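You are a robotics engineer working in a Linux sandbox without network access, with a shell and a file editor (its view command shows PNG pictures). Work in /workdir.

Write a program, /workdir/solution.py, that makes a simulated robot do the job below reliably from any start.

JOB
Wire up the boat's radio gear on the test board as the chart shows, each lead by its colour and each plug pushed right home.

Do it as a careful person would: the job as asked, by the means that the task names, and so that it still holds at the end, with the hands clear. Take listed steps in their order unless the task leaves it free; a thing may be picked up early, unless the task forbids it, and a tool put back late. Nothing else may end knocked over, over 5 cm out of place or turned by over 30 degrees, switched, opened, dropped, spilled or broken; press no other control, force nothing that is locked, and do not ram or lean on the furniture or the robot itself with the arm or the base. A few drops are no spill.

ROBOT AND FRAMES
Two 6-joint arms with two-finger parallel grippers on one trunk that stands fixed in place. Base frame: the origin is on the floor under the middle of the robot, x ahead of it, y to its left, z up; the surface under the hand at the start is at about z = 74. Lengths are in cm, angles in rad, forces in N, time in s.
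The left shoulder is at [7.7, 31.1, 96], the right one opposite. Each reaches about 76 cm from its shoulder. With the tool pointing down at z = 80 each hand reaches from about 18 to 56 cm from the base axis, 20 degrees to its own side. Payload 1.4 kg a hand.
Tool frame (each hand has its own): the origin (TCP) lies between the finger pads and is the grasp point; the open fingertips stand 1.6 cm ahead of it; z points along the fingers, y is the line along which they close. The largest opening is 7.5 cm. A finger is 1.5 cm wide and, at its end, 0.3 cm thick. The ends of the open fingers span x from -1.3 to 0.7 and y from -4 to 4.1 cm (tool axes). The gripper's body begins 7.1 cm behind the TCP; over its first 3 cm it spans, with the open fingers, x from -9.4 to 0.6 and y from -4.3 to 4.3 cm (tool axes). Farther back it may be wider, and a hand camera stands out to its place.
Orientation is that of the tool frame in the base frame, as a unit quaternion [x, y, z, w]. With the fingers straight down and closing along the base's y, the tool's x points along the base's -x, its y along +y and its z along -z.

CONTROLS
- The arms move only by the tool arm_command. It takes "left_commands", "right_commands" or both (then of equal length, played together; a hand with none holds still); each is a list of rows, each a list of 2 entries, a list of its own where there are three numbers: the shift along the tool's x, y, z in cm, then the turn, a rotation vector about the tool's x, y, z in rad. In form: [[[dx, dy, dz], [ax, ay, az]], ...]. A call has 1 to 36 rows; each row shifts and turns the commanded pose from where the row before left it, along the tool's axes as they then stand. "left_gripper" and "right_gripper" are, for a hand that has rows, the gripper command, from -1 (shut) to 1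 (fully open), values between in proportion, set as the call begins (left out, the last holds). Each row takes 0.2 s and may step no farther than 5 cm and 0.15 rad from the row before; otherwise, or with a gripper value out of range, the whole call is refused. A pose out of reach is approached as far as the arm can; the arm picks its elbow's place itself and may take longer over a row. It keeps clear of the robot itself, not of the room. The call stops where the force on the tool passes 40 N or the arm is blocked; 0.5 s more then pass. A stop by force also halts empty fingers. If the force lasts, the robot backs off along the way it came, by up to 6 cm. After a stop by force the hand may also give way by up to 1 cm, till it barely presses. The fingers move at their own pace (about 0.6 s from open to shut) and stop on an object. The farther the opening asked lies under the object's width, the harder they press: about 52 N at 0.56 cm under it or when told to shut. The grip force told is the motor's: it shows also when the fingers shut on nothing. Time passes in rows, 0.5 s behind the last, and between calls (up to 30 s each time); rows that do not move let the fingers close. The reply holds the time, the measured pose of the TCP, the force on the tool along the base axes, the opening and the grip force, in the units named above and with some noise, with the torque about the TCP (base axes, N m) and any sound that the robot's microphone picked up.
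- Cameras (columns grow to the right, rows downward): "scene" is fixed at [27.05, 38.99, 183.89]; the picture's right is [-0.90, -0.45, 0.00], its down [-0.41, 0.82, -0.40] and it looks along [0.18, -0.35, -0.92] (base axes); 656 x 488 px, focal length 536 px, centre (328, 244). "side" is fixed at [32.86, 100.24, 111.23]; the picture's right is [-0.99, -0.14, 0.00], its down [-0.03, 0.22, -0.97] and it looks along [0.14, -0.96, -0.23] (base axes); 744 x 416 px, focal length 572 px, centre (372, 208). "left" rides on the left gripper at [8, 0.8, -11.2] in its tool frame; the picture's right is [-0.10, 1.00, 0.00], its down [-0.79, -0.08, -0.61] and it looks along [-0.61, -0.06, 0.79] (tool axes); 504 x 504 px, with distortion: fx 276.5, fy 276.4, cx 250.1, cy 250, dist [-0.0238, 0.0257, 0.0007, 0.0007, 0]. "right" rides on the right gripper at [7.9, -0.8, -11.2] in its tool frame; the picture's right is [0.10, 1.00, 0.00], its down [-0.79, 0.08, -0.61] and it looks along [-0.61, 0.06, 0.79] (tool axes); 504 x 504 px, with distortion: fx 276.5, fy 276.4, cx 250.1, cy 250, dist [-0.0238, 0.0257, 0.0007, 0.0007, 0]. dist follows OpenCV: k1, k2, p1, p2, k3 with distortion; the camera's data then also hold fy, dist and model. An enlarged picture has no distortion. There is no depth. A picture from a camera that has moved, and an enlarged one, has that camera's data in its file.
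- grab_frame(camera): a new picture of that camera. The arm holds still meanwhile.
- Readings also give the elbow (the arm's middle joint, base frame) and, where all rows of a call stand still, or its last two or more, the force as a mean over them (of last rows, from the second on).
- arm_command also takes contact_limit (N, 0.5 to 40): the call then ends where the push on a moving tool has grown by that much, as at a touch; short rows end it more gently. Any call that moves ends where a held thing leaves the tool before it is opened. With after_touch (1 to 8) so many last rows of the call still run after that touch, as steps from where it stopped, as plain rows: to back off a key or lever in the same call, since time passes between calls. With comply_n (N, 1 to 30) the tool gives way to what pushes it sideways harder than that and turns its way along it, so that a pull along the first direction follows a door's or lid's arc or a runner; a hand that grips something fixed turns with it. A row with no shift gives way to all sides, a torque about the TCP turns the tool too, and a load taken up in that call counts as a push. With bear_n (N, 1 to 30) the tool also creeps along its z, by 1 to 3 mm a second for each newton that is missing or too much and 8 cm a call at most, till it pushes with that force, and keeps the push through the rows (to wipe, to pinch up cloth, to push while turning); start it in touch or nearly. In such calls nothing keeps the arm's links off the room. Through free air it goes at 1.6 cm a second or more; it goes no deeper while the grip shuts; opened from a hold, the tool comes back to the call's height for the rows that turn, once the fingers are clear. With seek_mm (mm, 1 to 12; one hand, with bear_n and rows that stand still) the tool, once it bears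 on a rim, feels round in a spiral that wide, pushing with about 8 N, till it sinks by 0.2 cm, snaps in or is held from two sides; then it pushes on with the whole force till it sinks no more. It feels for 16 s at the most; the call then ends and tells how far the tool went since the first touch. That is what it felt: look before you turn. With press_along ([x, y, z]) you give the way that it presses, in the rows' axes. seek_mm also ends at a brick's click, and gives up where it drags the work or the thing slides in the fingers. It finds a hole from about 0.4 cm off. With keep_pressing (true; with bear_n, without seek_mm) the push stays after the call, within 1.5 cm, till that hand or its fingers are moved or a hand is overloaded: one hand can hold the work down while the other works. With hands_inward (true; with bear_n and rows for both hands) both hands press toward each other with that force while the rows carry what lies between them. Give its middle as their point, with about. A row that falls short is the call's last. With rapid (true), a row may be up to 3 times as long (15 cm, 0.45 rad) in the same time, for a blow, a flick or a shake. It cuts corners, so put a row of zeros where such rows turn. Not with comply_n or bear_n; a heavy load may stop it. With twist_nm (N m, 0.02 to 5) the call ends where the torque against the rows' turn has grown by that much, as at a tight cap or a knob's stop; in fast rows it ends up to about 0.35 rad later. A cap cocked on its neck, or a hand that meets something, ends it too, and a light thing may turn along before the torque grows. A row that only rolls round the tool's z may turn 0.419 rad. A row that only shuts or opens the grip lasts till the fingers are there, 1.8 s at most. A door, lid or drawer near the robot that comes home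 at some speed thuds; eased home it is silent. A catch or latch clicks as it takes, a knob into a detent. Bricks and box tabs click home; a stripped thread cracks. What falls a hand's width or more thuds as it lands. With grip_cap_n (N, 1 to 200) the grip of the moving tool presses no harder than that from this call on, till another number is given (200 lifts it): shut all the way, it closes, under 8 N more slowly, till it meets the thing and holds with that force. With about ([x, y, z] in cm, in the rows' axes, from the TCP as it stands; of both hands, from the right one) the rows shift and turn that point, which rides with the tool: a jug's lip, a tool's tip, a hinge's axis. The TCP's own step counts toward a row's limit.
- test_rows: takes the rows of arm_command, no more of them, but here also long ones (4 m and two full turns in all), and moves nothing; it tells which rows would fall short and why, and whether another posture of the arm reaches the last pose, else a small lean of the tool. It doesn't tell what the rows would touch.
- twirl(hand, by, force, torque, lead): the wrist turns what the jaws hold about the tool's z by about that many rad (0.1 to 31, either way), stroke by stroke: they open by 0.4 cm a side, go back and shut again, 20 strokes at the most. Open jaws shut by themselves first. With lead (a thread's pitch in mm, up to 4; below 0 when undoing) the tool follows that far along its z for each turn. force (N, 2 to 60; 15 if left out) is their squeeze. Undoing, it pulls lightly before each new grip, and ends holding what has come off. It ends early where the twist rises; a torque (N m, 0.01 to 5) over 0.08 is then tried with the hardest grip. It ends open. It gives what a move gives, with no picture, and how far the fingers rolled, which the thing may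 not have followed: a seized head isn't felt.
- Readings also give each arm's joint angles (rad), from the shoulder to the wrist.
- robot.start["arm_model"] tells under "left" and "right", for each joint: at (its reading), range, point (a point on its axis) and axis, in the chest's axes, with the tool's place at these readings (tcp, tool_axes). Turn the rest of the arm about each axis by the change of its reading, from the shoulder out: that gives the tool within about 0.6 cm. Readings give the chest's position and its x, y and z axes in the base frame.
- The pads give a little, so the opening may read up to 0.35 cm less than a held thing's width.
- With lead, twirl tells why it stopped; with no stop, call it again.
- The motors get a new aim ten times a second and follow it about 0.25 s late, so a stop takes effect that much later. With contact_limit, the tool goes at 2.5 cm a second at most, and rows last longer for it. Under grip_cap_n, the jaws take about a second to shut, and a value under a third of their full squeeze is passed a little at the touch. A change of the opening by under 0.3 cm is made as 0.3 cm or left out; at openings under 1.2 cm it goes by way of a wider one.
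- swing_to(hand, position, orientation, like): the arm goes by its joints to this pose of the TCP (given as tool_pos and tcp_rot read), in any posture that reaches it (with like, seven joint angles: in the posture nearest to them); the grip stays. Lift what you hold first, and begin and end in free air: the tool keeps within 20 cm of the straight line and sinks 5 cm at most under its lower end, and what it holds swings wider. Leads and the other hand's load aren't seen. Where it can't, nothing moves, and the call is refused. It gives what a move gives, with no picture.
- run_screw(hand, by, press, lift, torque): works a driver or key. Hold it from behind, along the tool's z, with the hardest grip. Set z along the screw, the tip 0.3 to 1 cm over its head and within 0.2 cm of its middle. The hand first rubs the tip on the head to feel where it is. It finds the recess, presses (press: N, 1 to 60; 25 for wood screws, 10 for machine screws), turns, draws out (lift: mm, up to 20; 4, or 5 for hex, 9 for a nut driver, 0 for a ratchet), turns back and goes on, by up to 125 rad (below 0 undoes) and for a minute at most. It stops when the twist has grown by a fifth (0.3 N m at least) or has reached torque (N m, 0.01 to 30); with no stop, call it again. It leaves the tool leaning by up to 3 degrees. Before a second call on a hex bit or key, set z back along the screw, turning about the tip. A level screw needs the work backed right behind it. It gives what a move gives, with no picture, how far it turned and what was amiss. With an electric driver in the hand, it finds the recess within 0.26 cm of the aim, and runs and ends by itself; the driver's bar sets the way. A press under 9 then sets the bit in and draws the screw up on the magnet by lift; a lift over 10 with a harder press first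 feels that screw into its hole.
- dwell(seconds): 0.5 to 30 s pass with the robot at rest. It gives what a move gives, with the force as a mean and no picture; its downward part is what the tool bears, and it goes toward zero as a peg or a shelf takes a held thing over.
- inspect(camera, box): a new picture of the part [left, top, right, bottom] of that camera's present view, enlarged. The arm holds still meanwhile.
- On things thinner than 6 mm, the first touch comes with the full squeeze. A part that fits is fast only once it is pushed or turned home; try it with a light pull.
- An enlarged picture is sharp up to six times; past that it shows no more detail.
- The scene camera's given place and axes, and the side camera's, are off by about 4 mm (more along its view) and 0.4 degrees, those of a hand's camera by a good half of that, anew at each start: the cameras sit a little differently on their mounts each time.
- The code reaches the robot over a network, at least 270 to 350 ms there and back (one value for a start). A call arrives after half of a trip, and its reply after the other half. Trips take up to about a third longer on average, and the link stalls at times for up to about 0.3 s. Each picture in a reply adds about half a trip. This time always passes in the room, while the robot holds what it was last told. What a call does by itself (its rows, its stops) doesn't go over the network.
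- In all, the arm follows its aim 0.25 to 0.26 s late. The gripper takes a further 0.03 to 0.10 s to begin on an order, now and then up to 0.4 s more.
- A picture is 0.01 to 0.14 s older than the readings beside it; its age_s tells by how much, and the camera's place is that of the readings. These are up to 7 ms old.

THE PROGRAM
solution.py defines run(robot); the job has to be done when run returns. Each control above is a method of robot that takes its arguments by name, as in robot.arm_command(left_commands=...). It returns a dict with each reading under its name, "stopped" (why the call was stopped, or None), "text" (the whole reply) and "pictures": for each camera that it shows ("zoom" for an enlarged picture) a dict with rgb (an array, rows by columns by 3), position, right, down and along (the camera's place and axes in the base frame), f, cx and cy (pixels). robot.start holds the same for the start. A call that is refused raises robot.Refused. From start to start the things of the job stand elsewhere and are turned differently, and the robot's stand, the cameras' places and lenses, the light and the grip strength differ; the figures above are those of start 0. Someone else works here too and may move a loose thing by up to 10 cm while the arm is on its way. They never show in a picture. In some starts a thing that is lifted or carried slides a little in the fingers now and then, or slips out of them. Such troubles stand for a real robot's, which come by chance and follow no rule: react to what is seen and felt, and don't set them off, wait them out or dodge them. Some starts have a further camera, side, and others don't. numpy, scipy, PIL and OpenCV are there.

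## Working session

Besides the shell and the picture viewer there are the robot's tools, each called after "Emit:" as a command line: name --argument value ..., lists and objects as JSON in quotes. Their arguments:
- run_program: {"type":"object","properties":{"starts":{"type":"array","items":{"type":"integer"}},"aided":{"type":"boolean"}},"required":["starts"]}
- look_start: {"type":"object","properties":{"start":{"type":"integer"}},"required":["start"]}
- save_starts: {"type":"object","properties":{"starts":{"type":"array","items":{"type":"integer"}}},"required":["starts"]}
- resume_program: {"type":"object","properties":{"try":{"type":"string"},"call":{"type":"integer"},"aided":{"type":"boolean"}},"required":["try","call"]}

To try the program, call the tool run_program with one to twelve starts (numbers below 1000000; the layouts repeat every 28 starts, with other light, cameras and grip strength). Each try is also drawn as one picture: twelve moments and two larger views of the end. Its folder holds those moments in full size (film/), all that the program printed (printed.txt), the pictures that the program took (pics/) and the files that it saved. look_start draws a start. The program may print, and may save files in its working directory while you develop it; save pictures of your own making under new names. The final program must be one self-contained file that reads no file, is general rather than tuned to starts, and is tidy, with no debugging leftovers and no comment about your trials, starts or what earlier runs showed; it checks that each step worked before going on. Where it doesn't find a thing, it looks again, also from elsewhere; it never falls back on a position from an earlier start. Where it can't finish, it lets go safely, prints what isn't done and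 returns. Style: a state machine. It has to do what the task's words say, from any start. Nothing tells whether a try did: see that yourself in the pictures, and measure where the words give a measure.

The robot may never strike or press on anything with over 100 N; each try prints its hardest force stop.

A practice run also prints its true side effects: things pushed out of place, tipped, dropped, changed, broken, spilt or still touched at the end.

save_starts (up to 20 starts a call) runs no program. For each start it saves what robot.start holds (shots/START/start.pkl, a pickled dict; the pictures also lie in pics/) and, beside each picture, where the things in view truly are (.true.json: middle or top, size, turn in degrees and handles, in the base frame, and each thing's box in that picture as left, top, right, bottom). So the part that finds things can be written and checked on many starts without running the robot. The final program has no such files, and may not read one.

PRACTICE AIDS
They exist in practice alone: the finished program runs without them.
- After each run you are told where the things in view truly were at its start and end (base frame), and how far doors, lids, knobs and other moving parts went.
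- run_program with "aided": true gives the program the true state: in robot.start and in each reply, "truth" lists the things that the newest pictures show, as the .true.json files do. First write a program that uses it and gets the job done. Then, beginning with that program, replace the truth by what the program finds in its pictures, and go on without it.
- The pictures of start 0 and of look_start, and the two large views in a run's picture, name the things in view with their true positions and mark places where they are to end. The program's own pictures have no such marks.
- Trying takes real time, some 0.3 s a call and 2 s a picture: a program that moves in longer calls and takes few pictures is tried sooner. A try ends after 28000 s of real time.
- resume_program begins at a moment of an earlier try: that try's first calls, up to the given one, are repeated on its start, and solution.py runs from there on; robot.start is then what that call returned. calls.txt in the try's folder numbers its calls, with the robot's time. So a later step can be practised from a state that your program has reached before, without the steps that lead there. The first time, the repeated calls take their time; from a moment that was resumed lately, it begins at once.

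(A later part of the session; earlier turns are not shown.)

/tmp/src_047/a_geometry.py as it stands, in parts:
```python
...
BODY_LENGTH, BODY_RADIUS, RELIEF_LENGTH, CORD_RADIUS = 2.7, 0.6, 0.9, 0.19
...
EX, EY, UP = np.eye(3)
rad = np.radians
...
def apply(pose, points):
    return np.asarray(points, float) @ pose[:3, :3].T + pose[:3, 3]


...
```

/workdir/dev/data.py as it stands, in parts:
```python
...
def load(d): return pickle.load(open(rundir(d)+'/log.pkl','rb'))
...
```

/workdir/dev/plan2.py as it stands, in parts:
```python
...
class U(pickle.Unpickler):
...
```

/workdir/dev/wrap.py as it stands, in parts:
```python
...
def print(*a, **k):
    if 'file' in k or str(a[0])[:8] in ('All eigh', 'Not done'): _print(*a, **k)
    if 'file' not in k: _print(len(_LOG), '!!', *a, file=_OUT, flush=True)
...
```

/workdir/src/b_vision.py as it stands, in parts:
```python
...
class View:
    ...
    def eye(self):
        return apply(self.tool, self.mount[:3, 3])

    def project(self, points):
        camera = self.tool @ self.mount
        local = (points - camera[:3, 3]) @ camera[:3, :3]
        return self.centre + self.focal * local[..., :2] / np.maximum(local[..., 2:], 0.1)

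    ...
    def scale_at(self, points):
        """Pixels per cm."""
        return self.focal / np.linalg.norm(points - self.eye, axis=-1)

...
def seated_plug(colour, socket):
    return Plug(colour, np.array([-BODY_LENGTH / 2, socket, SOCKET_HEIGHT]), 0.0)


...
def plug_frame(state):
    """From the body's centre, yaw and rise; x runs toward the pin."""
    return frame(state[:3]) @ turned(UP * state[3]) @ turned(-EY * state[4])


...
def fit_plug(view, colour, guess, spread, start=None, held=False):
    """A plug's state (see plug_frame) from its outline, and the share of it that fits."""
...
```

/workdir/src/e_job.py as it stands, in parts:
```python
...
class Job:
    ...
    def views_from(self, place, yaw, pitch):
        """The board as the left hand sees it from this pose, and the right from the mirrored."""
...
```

```bash
cd /workdir && cat src/d_plan.py
```

```text
# ---------------------------------------------------------------------------- planning
HOVER = 4.5           # the hand looks at a plug from this far above its grip
CARRY_HEIGHT = 9.5
DRAW_HEIGHT = 26.5    # a plug lifted so high draws the other end of its lead, still lying,
DRAW_REACH = 21.0     # to so far from the point below it
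# For each purpose of laying a plug down: how far its cord may well be left bent, and how much
# it matters that the plug can be plugged from there.
FAIR_BENDS = {'lay': 0.8, 'part': 0.5, 'draw': 1.3}
URGENCIES = {'lay': 6.0, 'part': 0.0, 'draw': 2.5}
# The pitches and rolls, in degrees and the best first, with which the hand takes a plug to put
# it in, a plug to lay it down, or a cord.
PLUGGING_LEANS = (35, 42), (0, 7, -7, 14, -14)
LAYING_LEANS = (20, 10, 35), (0, 7, -7, 14, -14, 21, -21)
CORD_LEANS = (15, 30), (0,)
GATE_GAP = 5.0        # the hand looks at the board with the pin this far from it
RUN_UP_GAP = 2.6      # the pin is lined up in runs from this far before the socket
READY_GAP = 0.7       # to this far


def lifted(pose, height):
    return frame(UP * height) @ pose


def shortfall(value, wanted):
    return np.maximum(0.0, 1 - value / wanted) ** 2


def hand_spheres(opening):
    """Centres and radii that cover the fingers, the gripper, its camera and the wrist."""
    spheres = [[x, sign * (opening / 2 + thick), z, 0] for z, front, thick in FINGER_SECTIONS
               for x in (front, (front + 0.7) / 2, 0.7) for sign in (1, -1)]
    spheres += [[x, y, -8.2, 1.1] for x in (-8.4, -4.4, -0.4) for y in (-3.4, 0, 3.4)]
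    spheres += [[8, y, -11.2, 1.8] for y in (-0.8, 0.8)]
    spheres += [[-4.4, 0, z, 4.5] for z in (-13, -18, -23)]
    return np.array(spheres)


def room_for_hand(survey, pose, opening):
    spheres = hand_spheres(opening)
    return survey.clearance(apply(pose, spheres[:, :3]), spheres[:, 3])


@dataclass
class Grip:
    """A way to take something that lies on the table, the fingers' heels beside it."""
    arm: Arm
    pitch: float
    roll: float = 0.0
    twist: float = 0.0        # of the hand against the plug; the shutting fingers take it out
    backward: bool = False    # the hand heads toward the cord, not toward the pin
    opening: float = 3.2
    cost: float = 0.0

    def heading(self, yaw):
        return wrap(yaw + np.pi * self.backward)

    def pose(self, centre, yaw, dip=0.0):
        """The hand's pose for a plug with this centre and yaw, whose pin points down by dip."""
        depth = (BODY_RADIUS - 0.8 * abs(np.sin(self.roll))) / np.cos(self.roll)
        behind = 1 - 1.2 * self.pitch if self.backward else 0.7
        return (frame(centre) @ turned(UP * self.heading(yaw)) @ turned(EX * self.roll)
                @ turned(EY * dip * (self.pitch > rad(30) and not self.backward))
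                @ hand_pose([-behind, 0, -depth], 0, self.pitch, tool_point=FINGER_HEEL))

    def onto(self, plug):
        return self.pose(plug.centre, plug.yaw + self.twist, plug.dip)

    def adapted(self, plug):
        """This grip, or the nearest twist of it with which the hand gets to the plug."""
        most = rad(55 if plug.remainder else 37)
        for change in sorted(rad(np.arange(-32, 33, 4)), key=abs):
            grip = replace(self, twist=self.twist + change)
            if abs(grip.twist) < most and self.arm.margin(grip.onto(plug)) > 0.02:
                return grip
        raise Setback('the hand cannot turn to the plug')


@dataclass
class Task:
    """To take a plug or a piece of its cord, and put it into a socket or down on a spot."""
    piece: Plug
    grip: Grip
    cost: float
    socket: float = None
    spot: Plug = None
    summits: tuple = ()           # where it is lifted to on the way, to draw the lead in

    @property
    def goal(self):
        """The hand's pose in which it takes the piece."""
        return self.grip.onto(self.piece)

    def resembles(self, other):
        return (self.grip.arm is other.grip.arm and self.grip.backward == other.grip.backward
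                and self.piece.colour == other.piece.colour
                and (self.socket is None) == (other.socket is None)
                and bool(self.piece.remainder) == bool(other.piece.remainder)
                and np.linalg.norm(self.piece.centre - other.piece.centre)
                < (6 if self.piece.remainder else 2.5))


def in_the_way(survey, plug, opening):
    """How much other leads, or the table's edge, are where the fingers come down; infinite
    if they would come down round a seated plug or its cord, or pinch two cords."""
    pose = frame(plug.centre) @ turned(UP * plug.yaw)
    gap = min(look_up(overhead, apply(pose, np.outer([-2, -1, 0, 1], EX))).min() - opening / 2
              for colour, overhead in survey.overheads.items()
              if colour != plug.colour or plug.centre[2] <= BODY_RADIUS)
    across = apply(pose, [[x, y, 0] for x in np.arange(-1.2, 0.7, 0.2)
                          for y in np.arange(-opening / 2 - 0.4, opening / 2 + 0.5, 0.2)])
    others = look_up(survey.clutter[plug.colour], across)
    if gap < 1.1 or (plug.remainder and others.min() < 0.6):
        return np.inf
    return (12 * np.mean(others < 0) + 2 * np.mean(look_up(survey.room, across) < 0)
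            + 8 * shortfall(gap, 2.6))


def grips_for(survey, plug, arm, backward, pitches, rolls):
    """The ways in which this arm can take this plug, the best first."""
    grips = []
    crowding = {opening: in_the_way(survey, plug, opening) for opening in (3.2, 2.4)}
    for pitch, roll, twist in product(pitches, rolls, (0, 12, -12, 24, -24)):
        for opening in (3.2, 2.4)[:1 + (abs(twist) < 20)]:
            grip = Grip(arm, rad(pitch), rad(roll), rad(twist), backward, opening)
            pose = grip.onto(plug)
            margin = arm.margin(pose, lifted(pose, CARRY_HEIGHT))
            if margin < 0.07:
                break
            room = room_for_hand(survey, pose, opening)
            if room > 0 and np.isfinite(crowding[opening]):
                grip.cost = (abs(pitch - pitches[0]) / 25 + (roll / 12) ** 2 + (twist / 20) ** 2
                             + (3.2 - opening) + 3 * shortfall(margin, 0.3)
                             + 4 * shortfall(room, 1.5) + crowding[opening])
                grips.append(grip)
    return sorted(grips, key=lambda grip: grip.cost)


def socket_point(socket):
    return np.array([0, socket, SOCKET_HEIGHT])


def holding_pose(survey, arm, socket):
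    """Where the shut fingers of this arm best press the board down while the other hand
    pushes at this socket: on a module's flat top, as upright as the arm's length allows."""
    shoulder = apply(inverse(arm.rig.board), [6, 30 * SIDES[arm.side], 96])
    options = []
    for box in BOARD_BOXES[1:]:
        for x, y, pitch in product((1.8, 2.8), np.linspace(box[1] + 2.2, box[4] - 2.2, 4),
                                   range(20, 66, 5)):
            apart = (y - socket) * SIDES[arm.side]
            spot = np.array([x, y, box[5]])
            pose = hand_pose(spot, np.arctan2(*(spot - shoulder)[1::-1]), rad(pitch),
                             tool_point=FINGER_HEEL)
            if apart > 14 and arm.margin(pose, lifted(pose, 9)) > 0.12:
                room = room_for_hand(survey, lifted(pose, 1.2), 0)
                cost = abs(apart - 19) / 8 + pitch / 20 - x + 5 * shortfall(room, 1)
                options.append((cost, pose))
    return min(options, key=lambda option: option[0])[1] if options else None


def plugging_cost(survey, arm, pitch, socket):
    """How awkward it is for this arm to push a plug into this socket; infinite if it cannot."""
    seat = Grip(arm, pitch).pose(socket_point(socket) - EX * BODY_LENGTH / 2, 0)
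    pushing = arm.solve(seat) + arm.push(seat, FINGER_HEEL, 24 * EX)
    margin = min(arm.margin(seat, frame([-GATE_GAP - 2, 0, 6]) @ seat), joint_margin(pushing) + 0.1)
    if margin < 0.1 or holding_pose(survey, arm.rig.other(arm), socket) is None:
        return np.inf
    return 3 * shortfall(margin, 0.3) + 2 * (arm.solve(seat)[4] - np.pi / 2) ** 2


def route(grip, start, spot, summits=()):
    """The hand's poses on the way from where it took a piece to above a spot. From the summit
    of a draw it stays high at first, so that the cord stays taut and pushes nothing back."""
    def pose(centre, heading, pitch):
        return (grip.pose(centre, heading + np.pi * grip.backward)
                @ turned(EY * (grip.pitch - pitch)))

    first, last = grip.heading(start.yaw + grip.twist), grip.heading(spot.yaw)
    origin = start.centre + UP * CARRY_HEIGHT - min(start.remainder, 4) * direction(start.yaw)
    goal, pitch, delay = spot.centre + UP * 6, grip.pitch, 1
    if len(summits) > 1:
        origin[1] = summits[0][1]
    poses = [pose(origin, first, pitch)] + [pose(point, 0, rad(42)) for point in summits[:-1]]
    if summits:
        origin = summits[-1]
        first, pitch, delay = (last, pitch, 1) if start.remainder else (0.0, rad(36), 3)
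    else:
        origin[0] = min(origin[0], -6)
    for share in np.linspace(0, 1, 9):
        late = share ** delay
        poses.append(pose(origin + (goal - origin) * [late, share, late],
                          first + share * (last - first), pitch + late * (grip.pitch - pitch)))
    return poses


class Lead:
    """What can be done next with one lead."""

    def __init__(self, survey, rig, colour):
        self.survey, self.rig, self.colour, self.length = survey, rig, colour, CORD_LENGTH[colour]
        self.free = [socket for socket in CHART[colour] if socket not in survey.seated]
        self.seated = [seated_plug(colour, socket) for socket in CHART[colour]
                       if socket in survey.seated]
        self.plugs = [plug for plug in survey.plugs if plug.colour == colour]
        self.clutter = survey.clutter[colour]
        self.socket_costs = {(arm, pitch, socket): plugging_cost(survey, arm, rad(pitch), socket)
                             for arm, pitch, socket
                             in product(rig.arms, PLUGGING_LEANS[0], self.free)}

    def mate(self, plug):
        """The plug at the other end of the cord, if it shows."""
        return next((other for other in self.seated + self.plugs
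                     if np.linalg.norm(other.centre - plug.centre) > 2.7), None)

    def far_end(self, plug):
        """The plug at the other end of the cord; if it does not show, where the cord heads."""
        if self.mate(plug):
            return self.mate(plug)
        cord = self.survey.trace_cord(plug, self.length)
        onward = unit(cord[-1] - [plug.centre, *cord][-min(4, len(cord) + 1)]) * [1, 1, 0]
        return Plug(self.colour, cord[-1] + (0.8 * (self.length - len(cord)) + 2.25) * onward,
                    np.arctan2(onward[1], onward[0]))

    def runs_back(self, plug):
        """Whether this plug's cord runs past the board to a plug that is out of reach."""
        return (not self.seated and not plug.remainder and self.far_end(plug).centre[0]
                > max(7 if self.mate(plug) else 4, plug.centre[0] + 12))

    def drawing(self, plug, arm):
        """Where to lift a plug to, to draw the other end of its lead forward: first beside the
        board, which peels the cord out if the board stands on it, then back toward the robot;
        farther where the lane is too narrow for the hand to get at a plug beside the board."""
        passing = min(self.survey.trace_cord(plug, self.length), key=lambda point: abs(point[0]))[1]
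        room = np.minimum(self.survey.room, self.survey.overhead - 2)
        options = []
        for y, x in product(np.sign(passing) * np.arange(27, 38, 0.5), range(-28, -18)):
            lane = look_up(room, np.c_[np.arange(-14, 5), np.full(19, y)]).min()
            summits = np.array([-3, y, DRAW_HEIGHT]), np.array([x, y, DRAW_HEIGHT])
            landing = summits[1] + EX * DRAW_REACH
            margin = arm.margin(*[hand_pose(point + UP, 0, rad(pitch))
                                  for point, pitch in zip(summits, (42, 36))])
            options.append((5 * shortfall(lane, 11) + ((y - passing) / 12) ** 2
                            + abs(landing[0] + (7 if lane < 6.5 else 5)) / 5
                            + 8 * shortfall(self.survey.inland(landing), 13)
                            + 30 * shortfall(margin, 0.15), summits))
        return min(options, key=lambda option: option[0])[1]

    def hoisting(self, piece):
        """Where to lift a piece from the middle of a seated plug's cord to, to haul in its end."""
        if self.seated and piece.remainder > (12 if self.plugs else 0):
            held = self.length + 2.25 - piece.remainder
            way = direction(0, rad(np.interp(held, (8, 14), (110, 78))))
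            return (self.seated[0].tail + min(0.9 * held, piece.remainder) * way,)
        return ()

    def trouble(self, places):
        """How hard it would be to get at plugs that lie at these places."""
        survey = self.survey
        low, tall, _ = [look_up(distance, places).clip(0) for _, distance in survey.obstacles]
        return (8 * shortfall(look_up(survey.room, places).clip(0), 4.5)
                + 5 * shortfall(low, 6) + 8 * shortfall(tall, 6)
                + 8 * shortfall(look_up(survey.overhead, places), 7)
                + 8 * shortfall(survey.inland(places), 6) + (places[..., 0] + 2).clip(0) / 3)

    def straying(self, places, socket):
        """How much plugs at these places would be pushed about by their cord, over the table's
        edge or under seated plugs, or would lie under it, when their mate goes into this socket."""
        slack = self.length - np.linalg.norm(places - socket_point(socket), axis=-1)
        beside = np.hypot((places[..., 0] + 9).clip(None, 0), places[..., 1] - socket)
        return (np.clip(slack / 8, 0, 1.5) * (0.8 + 5 * shortfall(self.survey.inland(places), 11))
                + 12 * shortfall(look_up(self.survey.overhead, places), np.maximum(1, slack - 8))
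                + 8 * shortfall(beside, 7))

    def propping(self, places, axes):
        """How much plugs that lie so would be tipped by their cord riding over a raised loop."""
        props = (4.5, self.survey.loops[self.colour]), (7, self.survey.overhead)
        return np.max([(most - behind / 4)
                       * shortfall(look_up(distances, places - behind * axes).clip(0), 1.5)
                       for most, distances in props for behind in np.arange(2, 12, 0.8)], 0)

    def plugging_tasks(self, plug):
        """The ways to take a plug as it lies and put it into a free socket."""
        mate = self.far_end(plug)
        awkward = self.propping(plug.centre, direction(plug.yaw)) / 2
        if not self.seated:
            awkward += min(self.trouble(mate.centre) + 3 * (not self.mate(plug)), 12)
        for arm in self.rig.arms:
            grips = grips_for(self.survey, plug, arm, False, *PLUGGING_LEANS)
            for pitch, socket in product(PLUGGING_LEANS[0], self.free):
                grip = next((grip for grip in grips if grip.pitch == rad(pitch)), None)
                if grip and np.isfinite(self.socket_costs[arm, pitch, socket]):
                    cost = awkward + grip.cost + self.socket_costs[arm, pitch, socket]
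                    if not self.seated:
                        cost += self.straying(mate.centre, socket)
                    yield Task(plug, grip, cost, socket)

    def open_places(self):
        """Places where a plug would lie in the open, and how crowded each is."""
        places = map_points(BODY_RADIUS)[::7, ::7].reshape(-1, 3)
        room = look_up(self.survey.room, places)
        crowding = (8 * shortfall(room, 6) + 8 * shortfall(look_up(self.clutter, places), 3.5)
                    + 24 * shortfall(look_up(self.survey.overhead, places), 6)
                    + 2.5 * self.covering(places, places))
        kept = (places[:, 0] < -5) & (places[:, 1] < 35) & (room > 3) & (crowding < 6)
        return places[kept], crowding[kept]

    def retaking_cost(self, spot):
        """How awkward it would be to plug from this spot."""
        costs = [np.inf]
        for arm in self.rig.arms:
            pose = Grip(arm, rad(35)).onto(spot)
            margin = arm.margin(pose)
            if margin > 0.07:
                costs.append(3 * shortfall(margin, 0.45)
                             + 4 * shortfall(room_for_hand(self.survey, pose, 3.2), 2.5)
                             + min(self.socket_costs[arm, 35, socket] for socket in self.free))
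        return min(costs)

    def covering(self, starts, ends):
        """How much straight cords between these points would lie over other leads' plugs."""
        chords, costs = ends - starts, 0.0
        for plug in self.survey.plugs:
            if plug.colour != self.colour:
                shares = (chords * (plug.centre - starts)).sum(-1) / (1e-9 + (chords ** 2).sum(-1))
                nearest = starts + shares.clip(0, 1)[..., None] * chords
                costs = costs + 4 * shortfall(np.linalg.norm(nearest - plug.centre, axis=-1), 4.5)
        return costs

    def spot_costs(self, held, grip, mate, purpose):
        """For plugs that lie at open places (columns) and point in all directions (rows):
        the spots for the held piece, and how far each is from what is wanted: in the open,
        with the cord not in a heap, and with a loose mate drawn or pushed to a good place;
        and how much the other end would stray if this one, or else the mate, is plugged first."""
        places, crowding = self.open_places()
        yaws = rad(np.arange(-180, 180, 12))[:, None]
        turns = grip.heading(yaws) - grip.heading(held.yaw)
        axes = np.stack([np.cos(yaws), np.sin(yaws), 0 * yaws], -1)
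        spots = places - 0.8 * held.remainder * axes
        costs = (crowding + 0.1 * turns ** 2 + 99 * (look_up(self.survey.room, spots) < 2)
                 + 2 * shortfall(look_up(self.clutter, places + 2 * axes).clip(0), 1.5)
                 + 2 * shortfall(look_up(self.survey.room, places - 7 * axes).clip(0), 2)
                 + 1.5 * held.remainder * shortfall(self.survey.inland(places), 14)
                 + 8 * shortfall(np.linalg.norm((places - mate.centre)[:, :2], axis=1), 9)
                 + self.propping(places, axes))
        chords, chord = (spots - 2.25 * axes - mate.tail) * [1, 1, 0], (held.tail - mate.tail)[:2]
        leaving = wrap(np.arctan2(chords[..., 1], chords[..., 0]) - mate.yaw - np.pi)
        before = wrap(np.arctan2(chord[1], chord[0]) - mate.yaw - np.pi)
        curl = before + wrap(held.yaw - before - mate.yaw - np.pi)
        arriving = curl + turns - leaving
        bends = abs(np.array([leaving * bool(self.seated),
                              wrap(arriving) if self.hoisting(held) else arriving]))
        length = self.length - held.remainder
        slack = (length - np.linalg.norm(chords, axis=-1)
                 - 4.5 * (bends - np.sin(bends.clip(0, np.pi))).sum(0))
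        costs += (bends[1] / FAIR_BENDS[purpose]) ** 2
        strays = np.zeros((2, *costs.shape))
        if self.seated:
            costs += ((slack - 4) / 9) ** 2 + 99 * (slack < 2) + self.covering(mate.tail, places)
            return spots, yaws, costs, strays
        pushed = (np.clip(slack - 2 * max(0, length - np.linalg.norm(chord)), 0, 10)
                  * np.interp(bends[1], (0.3, 1.0), (1, 0.35)))
        landings = mate.centre - unit(chords) * np.minimum(slack, pushed)[..., None]
        costs += self.trouble(landings) + self.covering(landings, places) / 2
        if purpose == 'part':
            return spots, yaws, costs + abs(landings[..., 1] - max(self.free) + 3) / 1.2, strays
        costs += 8 * shortfall(look_up(self.survey.overhead, (landings + mate.centre) / 2), 6)
        costs += (slack / 9) ** 2 + (pushed / 5) ** 2 + self.covering(landings, places) / 2
        for stray, end in zip(strays, (landings, places)):
            stray += np.min([self.straying(end, socket) for socket in self.free], 0)
        return spots, yaws, costs, strays

    def laying_task(self, piece, grip, mate, summits=(), purpose='lay'):
        """The best way to lay a piece, taken with this grip, so that its plug is easy to take."""
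        held = replace(piece, yaw=piece.yaw + grip.twist)
        if purpose == 'draw':
            mate = Plug(self.colour, summits[1] * [1, 1, 0] + EX * DRAW_REACH, 0)
            held = Plug(self.colour, mate.centre - EX * (self.length + 4.5), np.pi)
        spots, yaws, costs, strays = self.spot_costs(held, grip, mate, purpose)
        costs, strays, best = costs + strays.min(0), strays - strays.min(0), None
        for index in np.argsort(costs, None)[:6000]:
            turn, place = np.unravel_index(index, costs.shape)
            spot, cost = Plug(self.colour, spots[turn, place], yaws[turn, 0]), costs[turn, place]
            if cost > (best.cost - grip.cost if best else 40):
                break
            pose = grip.pose(spot.centre, spot.yaw)
            if grip.arm.margin(pose) > 0.08:
                ahead = 0.8 * piece.remainder * direction(spot.yaw)
                plug = replace(spot, centre=spot.centre + ahead)
                firsts = strays[:, turn, place] + [self.retaking_cost(plug), URGENCIES[purpose]]
                cost += (grip.cost + firsts.min()
                         + 4 * shortfall(room_for_hand(self.survey, pose, 3.2), 2))
                if (cost < (best.cost if best else np.inf)
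                        and grip.arm.margin(*route(grip, piece, spot, summits)) > 0.03):
                    best = Task(piece, grip, cost, spot=spot, summits=summits)
        return best

    def laying_tasks(self, piece, mate, purpose='lay'):
        """The ways to take a piece from either end and lay it out anew."""
        drawing = self.runs_back(piece)
        purpose = 'draw' if drawing else purpose
        leans = CORD_LEANS if piece.remainder else LAYING_LEANS
        for backward, arm in product((True,) if drawing else (False, True), self.rig.arms):
            grips = grips_for(self.survey, piece, arm, backward, *leans)
            summits = self.drawing(piece, arm) if drawing and grips else self.hoisting(piece)
            task = grips and self.laying_task(piece, grips[0], mate, summits, purpose)
            if task:
                task.cost += piece.remainder / 2
                yield task

    def cord_pieces(self):
        """Pieces of cord by which a loose plug can be moved, each with the lead's other plug."""
        for plug in self.plugs:
            cord, mate = self.survey.trace_cord(plug, 15), self.far_end(plug)
            for index in range(2, len(cord) - 2, 2):
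                yield self.piece_of(cord[::-1], len(cord) - 1 - index, index + 2.25), mate
        for plug in self.seated + (self.plugs if len(self.plugs) < len(self.free) else []):
            cord = self.survey.trace_cord(plug, self.length)
            for index in range(len(cord) - 1, 6 if self.seated else 11, -2):
                yield self.piece_of(cord, index, self.length - index + 2.25), plug

    def piece_of(self, cord, index, remainder):
        along = cord[min(index + 2, len(cord) - 1)] - cord[index - 2]
        return Plug(self.colour, np.r_[cord[index, :2], max(BODY_RADIUS, cord[index, 2])],
                    np.arctan2(along[1], along[0]), remainder=remainder)

    def parting_task(self):
        """How to draw the lead to the right until all of it lies before its own sockets;
        None if it does."""
        if self.seated or not self.plugs:
            return None
        piece = min(self.plugs, key=lambda plug: plug.centre[1])
        mate = self.far_end(piece)
        if mate.centre[1] < max(self.free) + 2.5:
            return None
        tasks = [task for task in self.laying_tasks(piece, mate, 'part')
                 if np.linalg.norm(task.spot.centre - mate.centre) > self.length + 6.5]
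        return min(tasks, key=lambda task: task.cost, default=None)

    def next_task(self, fair_cost, tried):
        """Plugging if it costs no more than is fair; else laying a plug out anew; else moving
        it by its cord. What has been tried before costs more."""
        stages = [
            (task for plug in self.plugs for task in self.plugging_tasks(plug)),
            (task for plug in self.plugs for task in self.laying_tasks(plug, self.far_end(plug))),
            (task for piece, mate in self.cord_pieces() for task in self.laying_tasks(piece, mate))]
        best = None
        for stage, least in zip(stages, (0, fair_cost, fair_cost + 2)):
            if best and best.cost <= least:
                break
            for task in stage:
                repeats = sum(task.resembles(other) for other in tried)
                task.cost = least + task.cost / (3 if least else 1) + 2 * repeats ** 2
                if repeats < 3 and (best is None or task.cost < best.cost):
                    best = task
        return best
```

```bash
cd /workdir && cat dev/plan2.py | head -60; grep -n "seat" runs/050_start172/dev.txt | head -40; sed -n 415,546p src/b_vision.py
```

```text
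"""python dev/plan2.py RUN [call...] : look_over + choose with the CURRENT code on the recorded pictures of RUN"""
import sys,time,types,glob,re,pickle,os;sys.path.insert(0,'/workdir/dev')
from replay import *
from data import *
G=current();G['dev']=G['dev_survey']=G['dev_task']=G['dev_state']=lambda *a:None;globals().update({k:v for k,v in G.items() if not k.startswith('__')})
class _Stub: pass
G['_Stub']=_Stub
class U(pickle.Unpickler):
    def persistent_load(s,n): return G[n]
def show(t):
    if not t: return None
    g=t.grip;return '%s %s %.0f %s %s back=%d op %.1f cost %.1f sock %s rem %.0f'%(t.piece.colour,t.piece.centre[:2],np.degrees(t.piece.yaw),g.arm.side,np.degrees([g.pitch,g.roll,g.twist]),g.backward,g.opening,t.cost,t.socket,t.piece.remainder)+(' spot %s %.0f summit %s'%(t.spot.centre[:2],np.degrees(t.spot.yaw),np.round(t.summits).tolist()) if t.spot else '')
P=lambda p:tuple(int(a) for a in (539-(p[1]-MAP_ORIGIN[1])/CELL,279-(p[0]-MAP_ORIGIN[0])/CELL))
def surveyed(run,call,log):
    job,st=U(open(f'{rundir(run)}/state{call}.pkl','rb')).load();n=[call]
    class R:
        Refused=KeyError
        def __getattr__(s,name):
            def f(**k):
                n[0]+=1;assert log[n[0]][0]==name,(n[0],name,log[n[0]][0]);return log[n[0]][2]
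            return f
    if job.survey is True: job.survey=_Stub();job.survey.shades=np.zeros((280,540,3))
    if job.survey: job.survey.shades=job.survey.shades.astype(np.float32)
    job.rig.heard='';job.rig.walls=[];job.rig.wall=-np.inf;job.tried=[];job.rig.robot=R();job.look_over();return job
if __name__=='__main__':
    run=sys.argv[1];log=load(run);calls=[int(c) for c in sys.argv[2:]] or sorted(int(re.findall(r'(\d+).pkl',f)[0]) for f in glob.glob(rundir(run)+'/state*.pkl'))
    ims=[]
    for c in calls:
        try: job=surveyed(run,c,log)
        except (AssertionError,Setback) as e: print(c,'skip',e);continue
        t0=time.time();job.choose();t=job.task;print(c,show(t),'%.1fs'%(time.time()-t0),'wall %.1f'%job.rig.wall)
        im=draw_survey(job.survey)
        if t: cv2.circle(im,P(t.piece.centre),4,(255,255,255),-1)
        if t and t.spot: cv2.arrowedLine(im,P(t.spot.tail),P(t.spot.centre+2.5*direction(t.spot.yaw)),(255,255,255),2,tipLength=.3)
        for q in (t.summits if t else ()): cv2.circle(im,P(q),5,(255,0,255),-1)
        im=np.ascontiguousarray(im[40:260,20:520]);cv2.putText(im,str(c),(3,14),0,.5,(255,255,0));ims.append(im)
    k=min(3,len(ims))
    while len(ims)%k: ims.append(ims[0]*0)
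    from PIL import Image
    Image.fromarray(np.vstack([np.hstack(ims[i:i+k]) for i in range(0,len(ims),k)])).save('/workdir/v/t.png')
5:5 seat fit 5.80 0.87 [ 1.8  -1.08 -1.8   0.05  0.13]
6:5 seat fit 5.80 0.67 [-0.77 -0.14  0.33 -0.04  0.16]
7:5 seat 5.80 [-0.41  0.08  0.3 ] 0.51
8:5 seat fit 23.20 0.80 [ 1.53  0.22 -1.49 -0.01  0.08]
9:5 seat fit 23.20 0.76 [ 2.43  4.13 -2.43  0.09  0.1 ]
10:5 seat 23.20 [-0.46  0.15  0.41] 0.64
11:5 seat fit 17.00 0.86 [ 2.65 -0.36 -2.41  0.02  0.1 ]
12:5 seat fit 17.00 0.68 [-0.5   0.73 -0.28  0.05  0.13]
13:5 seat 17.00 [-0.81  0.2   0.6 ] 1.02
14:5 seat fit 12.00 0.84 [ 1.66 -0.55 -1.55  0.04  0.13]
15:5 seat fit 12.00 0.68 [-1.4  -0.9   1.03 -0.01  0.13]
16:5 seat 12.00 [-0.36  0.13  0.35] 0.52
17:5 seat fit 0.80 0.87 [-1.25  0.64  1.24  0.08  0.08]
18:5 seat fit 0.80 0.82 [ 0.01  0.15 -0.04 -0.01  0.18]
19:5 seat 0.80 [-0.17  0.02  0.35] 0.39
20:5 seat fit -22.65 0.86 [ 0.63 -2.12 -0.19 -0.14  0.1 ]
21:5 seat fit -22.65 0.87 [-2.05 -0.56  1.99 -0.03  0.21]
22:5 seat -22.65 [-0.56 -0.67  0.92] 1.27
29:10 seated? blue 5.80 [1. 1.]
30:10 seated? green 23.20 [1.]
31:10 seated? blue 12.00 [1. 1.]
32:10 seated? yellow 0.80 [1. 1.]
34:10 plugs r(-16.8,-38.6,-78|1.30) r(-15.8,-3.6,96|1.29) seated [5.8, 23.2, 12.0, 0.8]
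50:25 seated? blue 5.80 [1. 1.]
51:25 seated? green 23.20 [1.]
52:25 seated? blue 12.00 [1. 1.]
53:25 seated? yellow 0.80 [1. 1.]
55:25 plugs r(-17.0,-38.8,-84|1.30) r(-15.8,-3.6,96|1.30) seated [5.8, 23.2, 12.0, 0.8]
75:44 seated? blue 5.80 [1. 1.]
76:44 seated? green 23.20 []
77:44 seated? blue 12.00 [1. 1.]
78:44 seated? yellow 0.80 [1. 1.]
80:44 plugs r(-17.4,-38.8,-84|1.30) r(-16.0,-3.4,96|1.29) seated [5.8, 23.2, 12.0, 0.8]
98:61 seated? blue 5.80 [1. 1.]
99:61 seated? green 23.20 [1.]
100:61 seated? blue 12.00 [1. 1.]
101:61 seated? yellow 0.80 [1. 1.]
103:61 plugs r(-17.0,-38.8,-84|1.30) r(-15.8,-3.6,96|1.29) seated [5.8, 23.2, 12.0, 0.8]
130:90 seated? blue 5.80 [1. 1.]
131:90 seated? green 23.20 []
                scale, pixel = view.scale_at(plug.centre), view.project(plug.centre)
                if (cast(view.eye, plug.centre - view.eye)[1] > 1
                        and all(np.linalg.norm(pixel - other) > 1.8 * scale for other in taken)):
                    found.append((plug.score + 0.2 * np.log(scale), plug))
        plugs = []
        for _, plug in sorted(found, key=lambda entry: -entry[0]):
            if all(np.linalg.norm(plug.centre - other.centre) > 2.8 for other in plugs):
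                plugs.append(plug)
        return plugs[:sum(y not in self.seated for y in CHART[colour])]

    def raised_parts(self, colour, span):
        """The cells under a lead's seated plugs, and under its cord till it reaches the table."""
        region = np.zeros(self.room.shape, bool)
        for socket in set(CHART[colour]) & set(self.seated):
            plug = seated_plug(colour, socket)
            points = np.vstack([plug.centre + np.outer(np.arange(-4, 2), EX),
                                self.trace_cord(plug, span)])
            region[cells_of(points)] = True
        return region

    def trace_cord(self, plug, length):
        """Points a cm apart along a plug's cord, as far as it can be followed."""
        masks = [cv2.dilate(view.lead_mask(plug.colour) * view.unhidden(), np.ones((3, 3)))
                 for view in self.views]
        turns = np.linspace(-0.45, 0.45, 9)
        paths, yaws, gains = plug.tail[None, None], np.array([plug.yaw + np.pi]), np.zeros((1, 1))
        for step in range(1, int(length)):
            parents = np.repeat(np.arange(len(paths)), len(turns))
            bends = np.tile(turns, len(paths))
            yaws = yaws[parents] + bends
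            points = paths[parents, -1] + np.stack([np.cos(yaws), np.sin(yaws), 0 * yaws], 1)
            points[:, 2] = np.interp(step, (2, 12), (plug.centre[2], CORD_RADIUS))
            shown = np.max([sample(mask, view.project(points[None]), cv2.BORDER_CONSTANT)[0]
                            for mask, view in zip(masks, self.views)], 0)
            shown *= (look_up(self.room, points) > -0.3) | (step < 6)
            retraced = (np.linalg.norm(paths[parents, :-3] - points[:, None], axis=2) < 0.8).any(1)
            totals = gains[parents, -1] + shown * ~retraced - 0.35 - 0.8 * bends ** 2
            order = np.argsort(-totals)
            cells = np.round(np.c_[points[order, :2] / 0.3, yaws[order] / 0.2])
            kept = order[np.sort(np.unique(cells, axis=0, return_index=True)[1])[:300]]
            paths = np.concatenate([paths[parents[kept]], points[kept, None]], 1)
            gains, yaws = np.c_[gains[parents[kept]], totals[kept]], yaws[kept]
        best, end = np.unravel_index(gains.argmax(), gains.shape)
        return paths[best, :end + 1]

    def clearance(self, centres, radii):
        """The least room between these spheres and anything that stands on the table."""
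        boxes = np.vstack([BOARD_BOXES, BOARD_FITTINGS]
                          + [[-4, y - 0.6, 0, 0, y + 0.6, 4.3] for y in self.seated])
        beyond = np.maximum(boxes[:, :3] - centres[:, None], centres[:, None] - boxes[:, 3:])
        room = (np.linalg.norm(beyond.clip(0), axis=-1) + beyond.max(-1).clip(None, 0)).min(1)
        for height, distance in self.obstacles:
            room = np.minimum(room, np.maximum(look_up(distance, centres), centres[:, 2] - height))
        return (room - radii).min()


# ---------------------------------------------------------------------------- close-ups
def find_edges(view, values, pixels, normals, reach):
    """Where `values` falls along the normals, within `reach` pixels, and whether it does."""
    steps = np.arange(-reach - 4, reach + 4.1, 0.5)
    lines = pixels[:, None] + steps[:, None] * normals[:, None]
    offsets, falls = locate_steps(sample(values, lines), 6)
    near = np.round(offsets[:, None] + len(steps) // 2 + np.arange(-5, 6)).astype(int)
    slopes = np.linalg.norm(np.gradient(sample(view.rgb, lines), axis=1), axis=2)
    slopes = np.take_along_axis(slopes, near, 1)
    weights = np.clip(slopes - 0.5 * slopes.max(1, keepdims=True), 1e-9, None)
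    edges = pixels + ((weights * steps[near]).sum(1) / weights.sum(1))[:, None] * normals
    inside = ((edges > 3) & (edges < np.array(values.shape[::-1]) - 4)).all(1)
    return edges, inside & (falls > 0.15)


def plug_frame(state):
    """From the body's centre, yaw and rise; x runs toward the pin."""
    return frame(state[:3]) @ turned(UP * state[3]) @ turned(-EY * state[4])


def plug_outline(view, state):
    """Points of a plug's outline as the view sees it, their pixels and outward normals."""
    pose = plug_frame(state)
    eye = apply(inverse(pose), view.eye)
    away, facing = np.hypot(*eye[1:]), np.arctan2(eye[2], eye[1])

    def around(x, radius, angle):
        x, radius, angle = np.broadcast_arrays(x, radius, facing + angle)
        return np.stack([x, radius * np.cos(angle), radius * np.sin(angle)], -1)

    curves, half = [], BODY_LENGTH / 2
    for x, radius in ((np.linspace(half - 0.1, 0.15 - half, 14), np.full(14, BODY_RADIUS)),
                      (np.linspace(-half - 0.15, -half - 0.8, 4), np.linspace(0.397, 0.295, 4))):
        taper = (radius[-1] - radius[0]) / (x[-1] - x[0])
        limb = np.arccos(np.clip((radius[0] + taper * (eye[0] - x[0])) / away, -1, 1))
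        curves += [(around(x, radius, angle), around(x, radius + 0.02, angle))
                   for angle in (limb, -limb)]
    limb = np.arccos(min(1, BODY_RADIUS / away))
    for x, radius in ((half, BODY_RADIUS), (0.05 - half, BODY_RADIUS - 0.015)):
        arc = (limb, 2 * np.pi - limb) if (eye[0] - x) * x > 0 else (-limb, limb)
        angles = np.linspace(*arc, 22)[1:-1]
        curves.append((around(x, radius, angles), around(x * 1.02, radius, angles)))
    outline = []
    for points, beyond in curves:
        pixels = view.project(apply(pose, points))
        normals = unit(np.gradient(pixels, axis=0))[:, ::-1] * [1, -1]
        outward = ((view.project(apply(pose, beyond)) - pixels) * normals).sum(1)
        outline.append((points, pixels, normals * np.sign(outward)[:, None]))
    return [np.vstack(part) for part in zip(*outline)]


def fit_plug(view, colour, guess, spread, start=None, held=False):
    """A plug's state (see plug_frame) from its outline, and the share of it that fits."""
    own = np.array(LEAD_SHADES[colour], np.float32)
    values = (np.clip(view.shades[..., 1:] @ own / (own @ own), 0.05, 1.3)
              * np.clip(view.shades[..., 0] + 2.3, 0, 1))
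    state = np.array(guess if start is None else start, float)
    scale = view.scale_at(state[:3])

    def errors(state):
        return ((view.project(apply(plug_frame(state), points)) - edges) * normals).sum(1)

    def residuals(state):
        return np.r_[robust(errors(state) / tolerance)[found] * tolerance / (0.04 * scale),
                     (state - guess) / spread]

    for reach in (0.3, 0.2, 0.12, 0.07, 0.04):
        points, pixels, normals = plug_outline(view, state)
        edges, found = find_edges(view, values, pixels, normals, max(3, round(reach * scale)))
        visible = (abs(points[:, 1]) < 0.45) | (points[:, 0] < -1.15) | (not held)
        found &= visible
        tolerance = max(1.2, reach * scale / 3)
        state = best_fit(residuals, state, spread)
    return state, (found & (abs(errors(state)) < max(1.2, 0.035 * scale))).sum() / visible.sum()
```

```bash
cd /workdir && cat > /tmp/seat3.py <<'E'
import sys;sys.path.insert(0,'/workdir/dev')
from plan2 import *
from plan2 import G
run='050_start172';log=load(run)
print([(i,l[0]) for i,l in enumerate(log[:8])])
job,st=U(open('/workdir/runs/047_start172/state373.pkl','rb')).load()
n=[0]
class R:
    Refused=KeyError
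    def __getattr__(s,name):
        def f(**k):
            n[0]+=1;assert log[n[0]][0]==name,(n[0],name,log[n[0]][0]);return log[n[0]][2]
        return f
job.rig.robot=R()
views=job.views_from((-21, 17, 27), rad(-20), rad(28))
for so,col in job.seated.items():
    p=seated_plug(col,so);sock=p.centre+EX*BODY_LENGTH/2;out=[]
    for v in views:
        s,sh=fit_plug(v,col,np.r_[p.centre,0,0],np.array([1,1,1,.3,.3]))
        d=(v.project(apply(plug_frame(s),EX*BODY_LENGTH/2))-v.project(sock))/v.scale_at(sock)
        out.append('lat %4.1f sh %.2f d %s'%(abs(v.eye[1]-so),sh,np.round(d,2)))
    print(col,so,*out)
E
python /tmp/seat3.py; sed -n 330,414p src/b_vision.py
```

```text
[(0, 'start'), (1, 'swing_to'), (2, 'swing_to'), (3, 'arm_command'), (4, 'grab_frame'), (5, 'grab_frame'), (6, 'swing_to'), (7, 'swing_to')]
blue 5.8 lat 16.6 sh 0.87 d [-0.09  0.05] lat 27.6 sh 0.67 d [ 0.4  -0.01]
green 23.2 lat  0.8 sh 0.80 d [ 0.19 -0.06] lat 45.0 sh 0.76 d [0.67 0.2 ]
green 17.0 lat  5.4 sh 0.86 d [0.11 0.06] lat 38.8 sh 0.68 d [ 1.08 -0.11]
blue 12.0 lat 10.4 sh 0.84 d [0.04 0.09] lat 33.8 sh 0.68 d [0.46 0.07]
yellow 0.8 lat 21.6 sh 0.87 d [-0.08  0.19] lat 22.6 sh 0.82 d [0.13 0.21]
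yellow -22.65 lat 45.0 sh 0.86 d [-1.26  0.89] lat  0.8 sh 0.87 d [-0.88  0.01]
    sizes = np.linalg.norm(np.ma.median(steps, 0).filled(0), axis=1) * (steps.count(0)[:, 0] > 7)
    dev('wall', ys[2 + sizes.argmax()], sizes.max(), np.sort(sizes[abs(np.arange(len(sizes)) - sizes.argmax()) > 6])[-1])  # dev
    return ys[2 + sizes.argmax()] if sizes.max() > 0.05 else ys[-1]


class Survey:
    """What lies on the table, in the board's frame, from views fitted to the board. Where they
    show nothing, the obstacles are those of the earlier survey. The cord of a seated plug is
    taken to hang in the air for `span` cm."""

    def __init__(self, views, seated, board, wall, earlier, span):
        self.views = views
        self.from_wall = apply(board, map_points(0))[..., 1] - wall
        self.seated = {socket: colour for socket, colour in seated.items()
                       if self.shows_seated(colour, socket)}
        points = map_points(0.3)
        sharpness = np.zeros(points.shape[:2])
        self.shades = earlier.shades.copy() if earlier else np.zeros(points.shape, np.float32)
        self.cords = {colour: np.zeros(points.shape[:2], bool) for colour in CHART}
        for view in views:
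            pixels = view.project(points)
            shown = sample(view.unhidden(), pixels, cv2.BORDER_CONSTANT) > 0.99
            shown &= cast(view.eye, points - view.eye)[1] > 1
            better = shown & (view.scale_at(points) > sharpness)
            sharpness[better] = view.scale_at(points)[better]
            self.shades[better] = sample(view.shades, pixels)[better]
            for colour, cord in self.cords.items():
                cord[better] = (sample(view.lead_mask(colour), pixels) > 0.3)[better]
        self.seen = self.shades.any(-1)
        self.chart_obstacles(cv2.GaussianBlur(self.shades, (0, 0), 1))
        for cord in self.cords.values():
            cord &= self.room > 0
        self.clutter = {colour: distance_to(np.any([self.cords[other] for other in CHART
                                                    if other != colour], 0))
                        for colour in CHART}      # the distance from the other leads
        self.loops = {colour: distance_to(np.any([self.cords[other] & (other != colour)
                                                  for other in {colour, *self.seated.values()}], 0))
                      for colour in CHART}        # and from those of them that hang in sockets
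        self.plugs = [plug for colour in CHART for plug in self.loose_plugs(colour)]
        self.overheads = {colour: distance_to(self.raised_parts(colour, span)) for colour in CHART}
        self.overhead = np.min(list(self.overheads.values()), 0)

    def shows_seated(self, colour, socket):
        """False if the views that have this socket in them show no plug in it."""
        body = seated_plug(colour, socket).centre + np.outer(np.linspace(-1.3, 0.7, 9), EX)
        shown = []
        for view in self.views:
            pixels = view.project(body + np.outer([-0.4, 0, 0.4], EY)[:, None])
            if sample(view.unhidden(), pixels, cv2.BORDER_CONSTANT).min() > 0.99:
                shown.append(sample(view.lead_mask(colour), pixels).mean(1).max())
        dev('seated?', colour, socket, np.array(shown))  # dev
        return max(shown, default=1) > 0.3

    def chart_obstacles(self, shades):
        """Finds the free table, and the distance from low things, tall things and walls."""
        plain = ((np.linalg.norm(shades[..., 1:], axis=-1) < 0.14) & (shades[..., 0] > -0.7)
                 & (self.from_wall > 0))
        bulky = without_thin_parts(self.seen & ~plain, 1.5)
        parts, _ = ndimage.label(bulky)
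        bulky &= (np.bincount(parts.ravel()) * CELL ** 2 > 25)[parts]
        parts, _ = ndimage.label(without_thin_parts(self.seen & ~bulky & (self.from_wall > 0), 1.2))
        table = parts == np.bincount(parts[parts > 0], minlength=2).argmax()
        self.room = -distance_to(table)
        columns = np.flatnonzero(table.any(0))
        x, y = MAP_POINTS[table.argmax(0)[columns], columns].T
        self.edge = best_fit(lambda line: robust(np.polyval(line, y) - x), [0, np.median(x)])
        bulky &= (self.inland(MAP_POINTS) > 1) & (self.from_wall > 0)
        low = ndimage.binary_fill_holes(without_thin_parts(
            bulky & (shades[..., 1] > 0.3) & (shades[..., 2] > -0.3 * shades[..., 1]), 0.6))
        tall = without_thin_parts(bulky & (distance_to(low) > 1), 1)
        self.obstacles = [(3.0, distance_to(low) - 0.3), (10.5, distance_to(tall) - 2.0),
                          (50.0, self.from_wall)]

    def inland(self, points):
        """How far points lie from the table's front edge."""
        return points[..., 0] - np.polyval(self.edge, points[..., 1])

    def loose_plugs(self, colour):
        """The plugs of a lead that lie on the table, each from the view that shows it best."""
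        places = map_points(BODY_RADIUS)[(self.room > -0.8) & (self.obstacles[0][1] > 0)
                                         & (MAP_POINTS[..., 0] < 10)]
        found = []
        for view in self.views:
            taken = [view.project(np.array([-2, y, SOCKET_HEIGHT])) for y in self.seated]
            for plug in find_plugs(view, colour, places):
```

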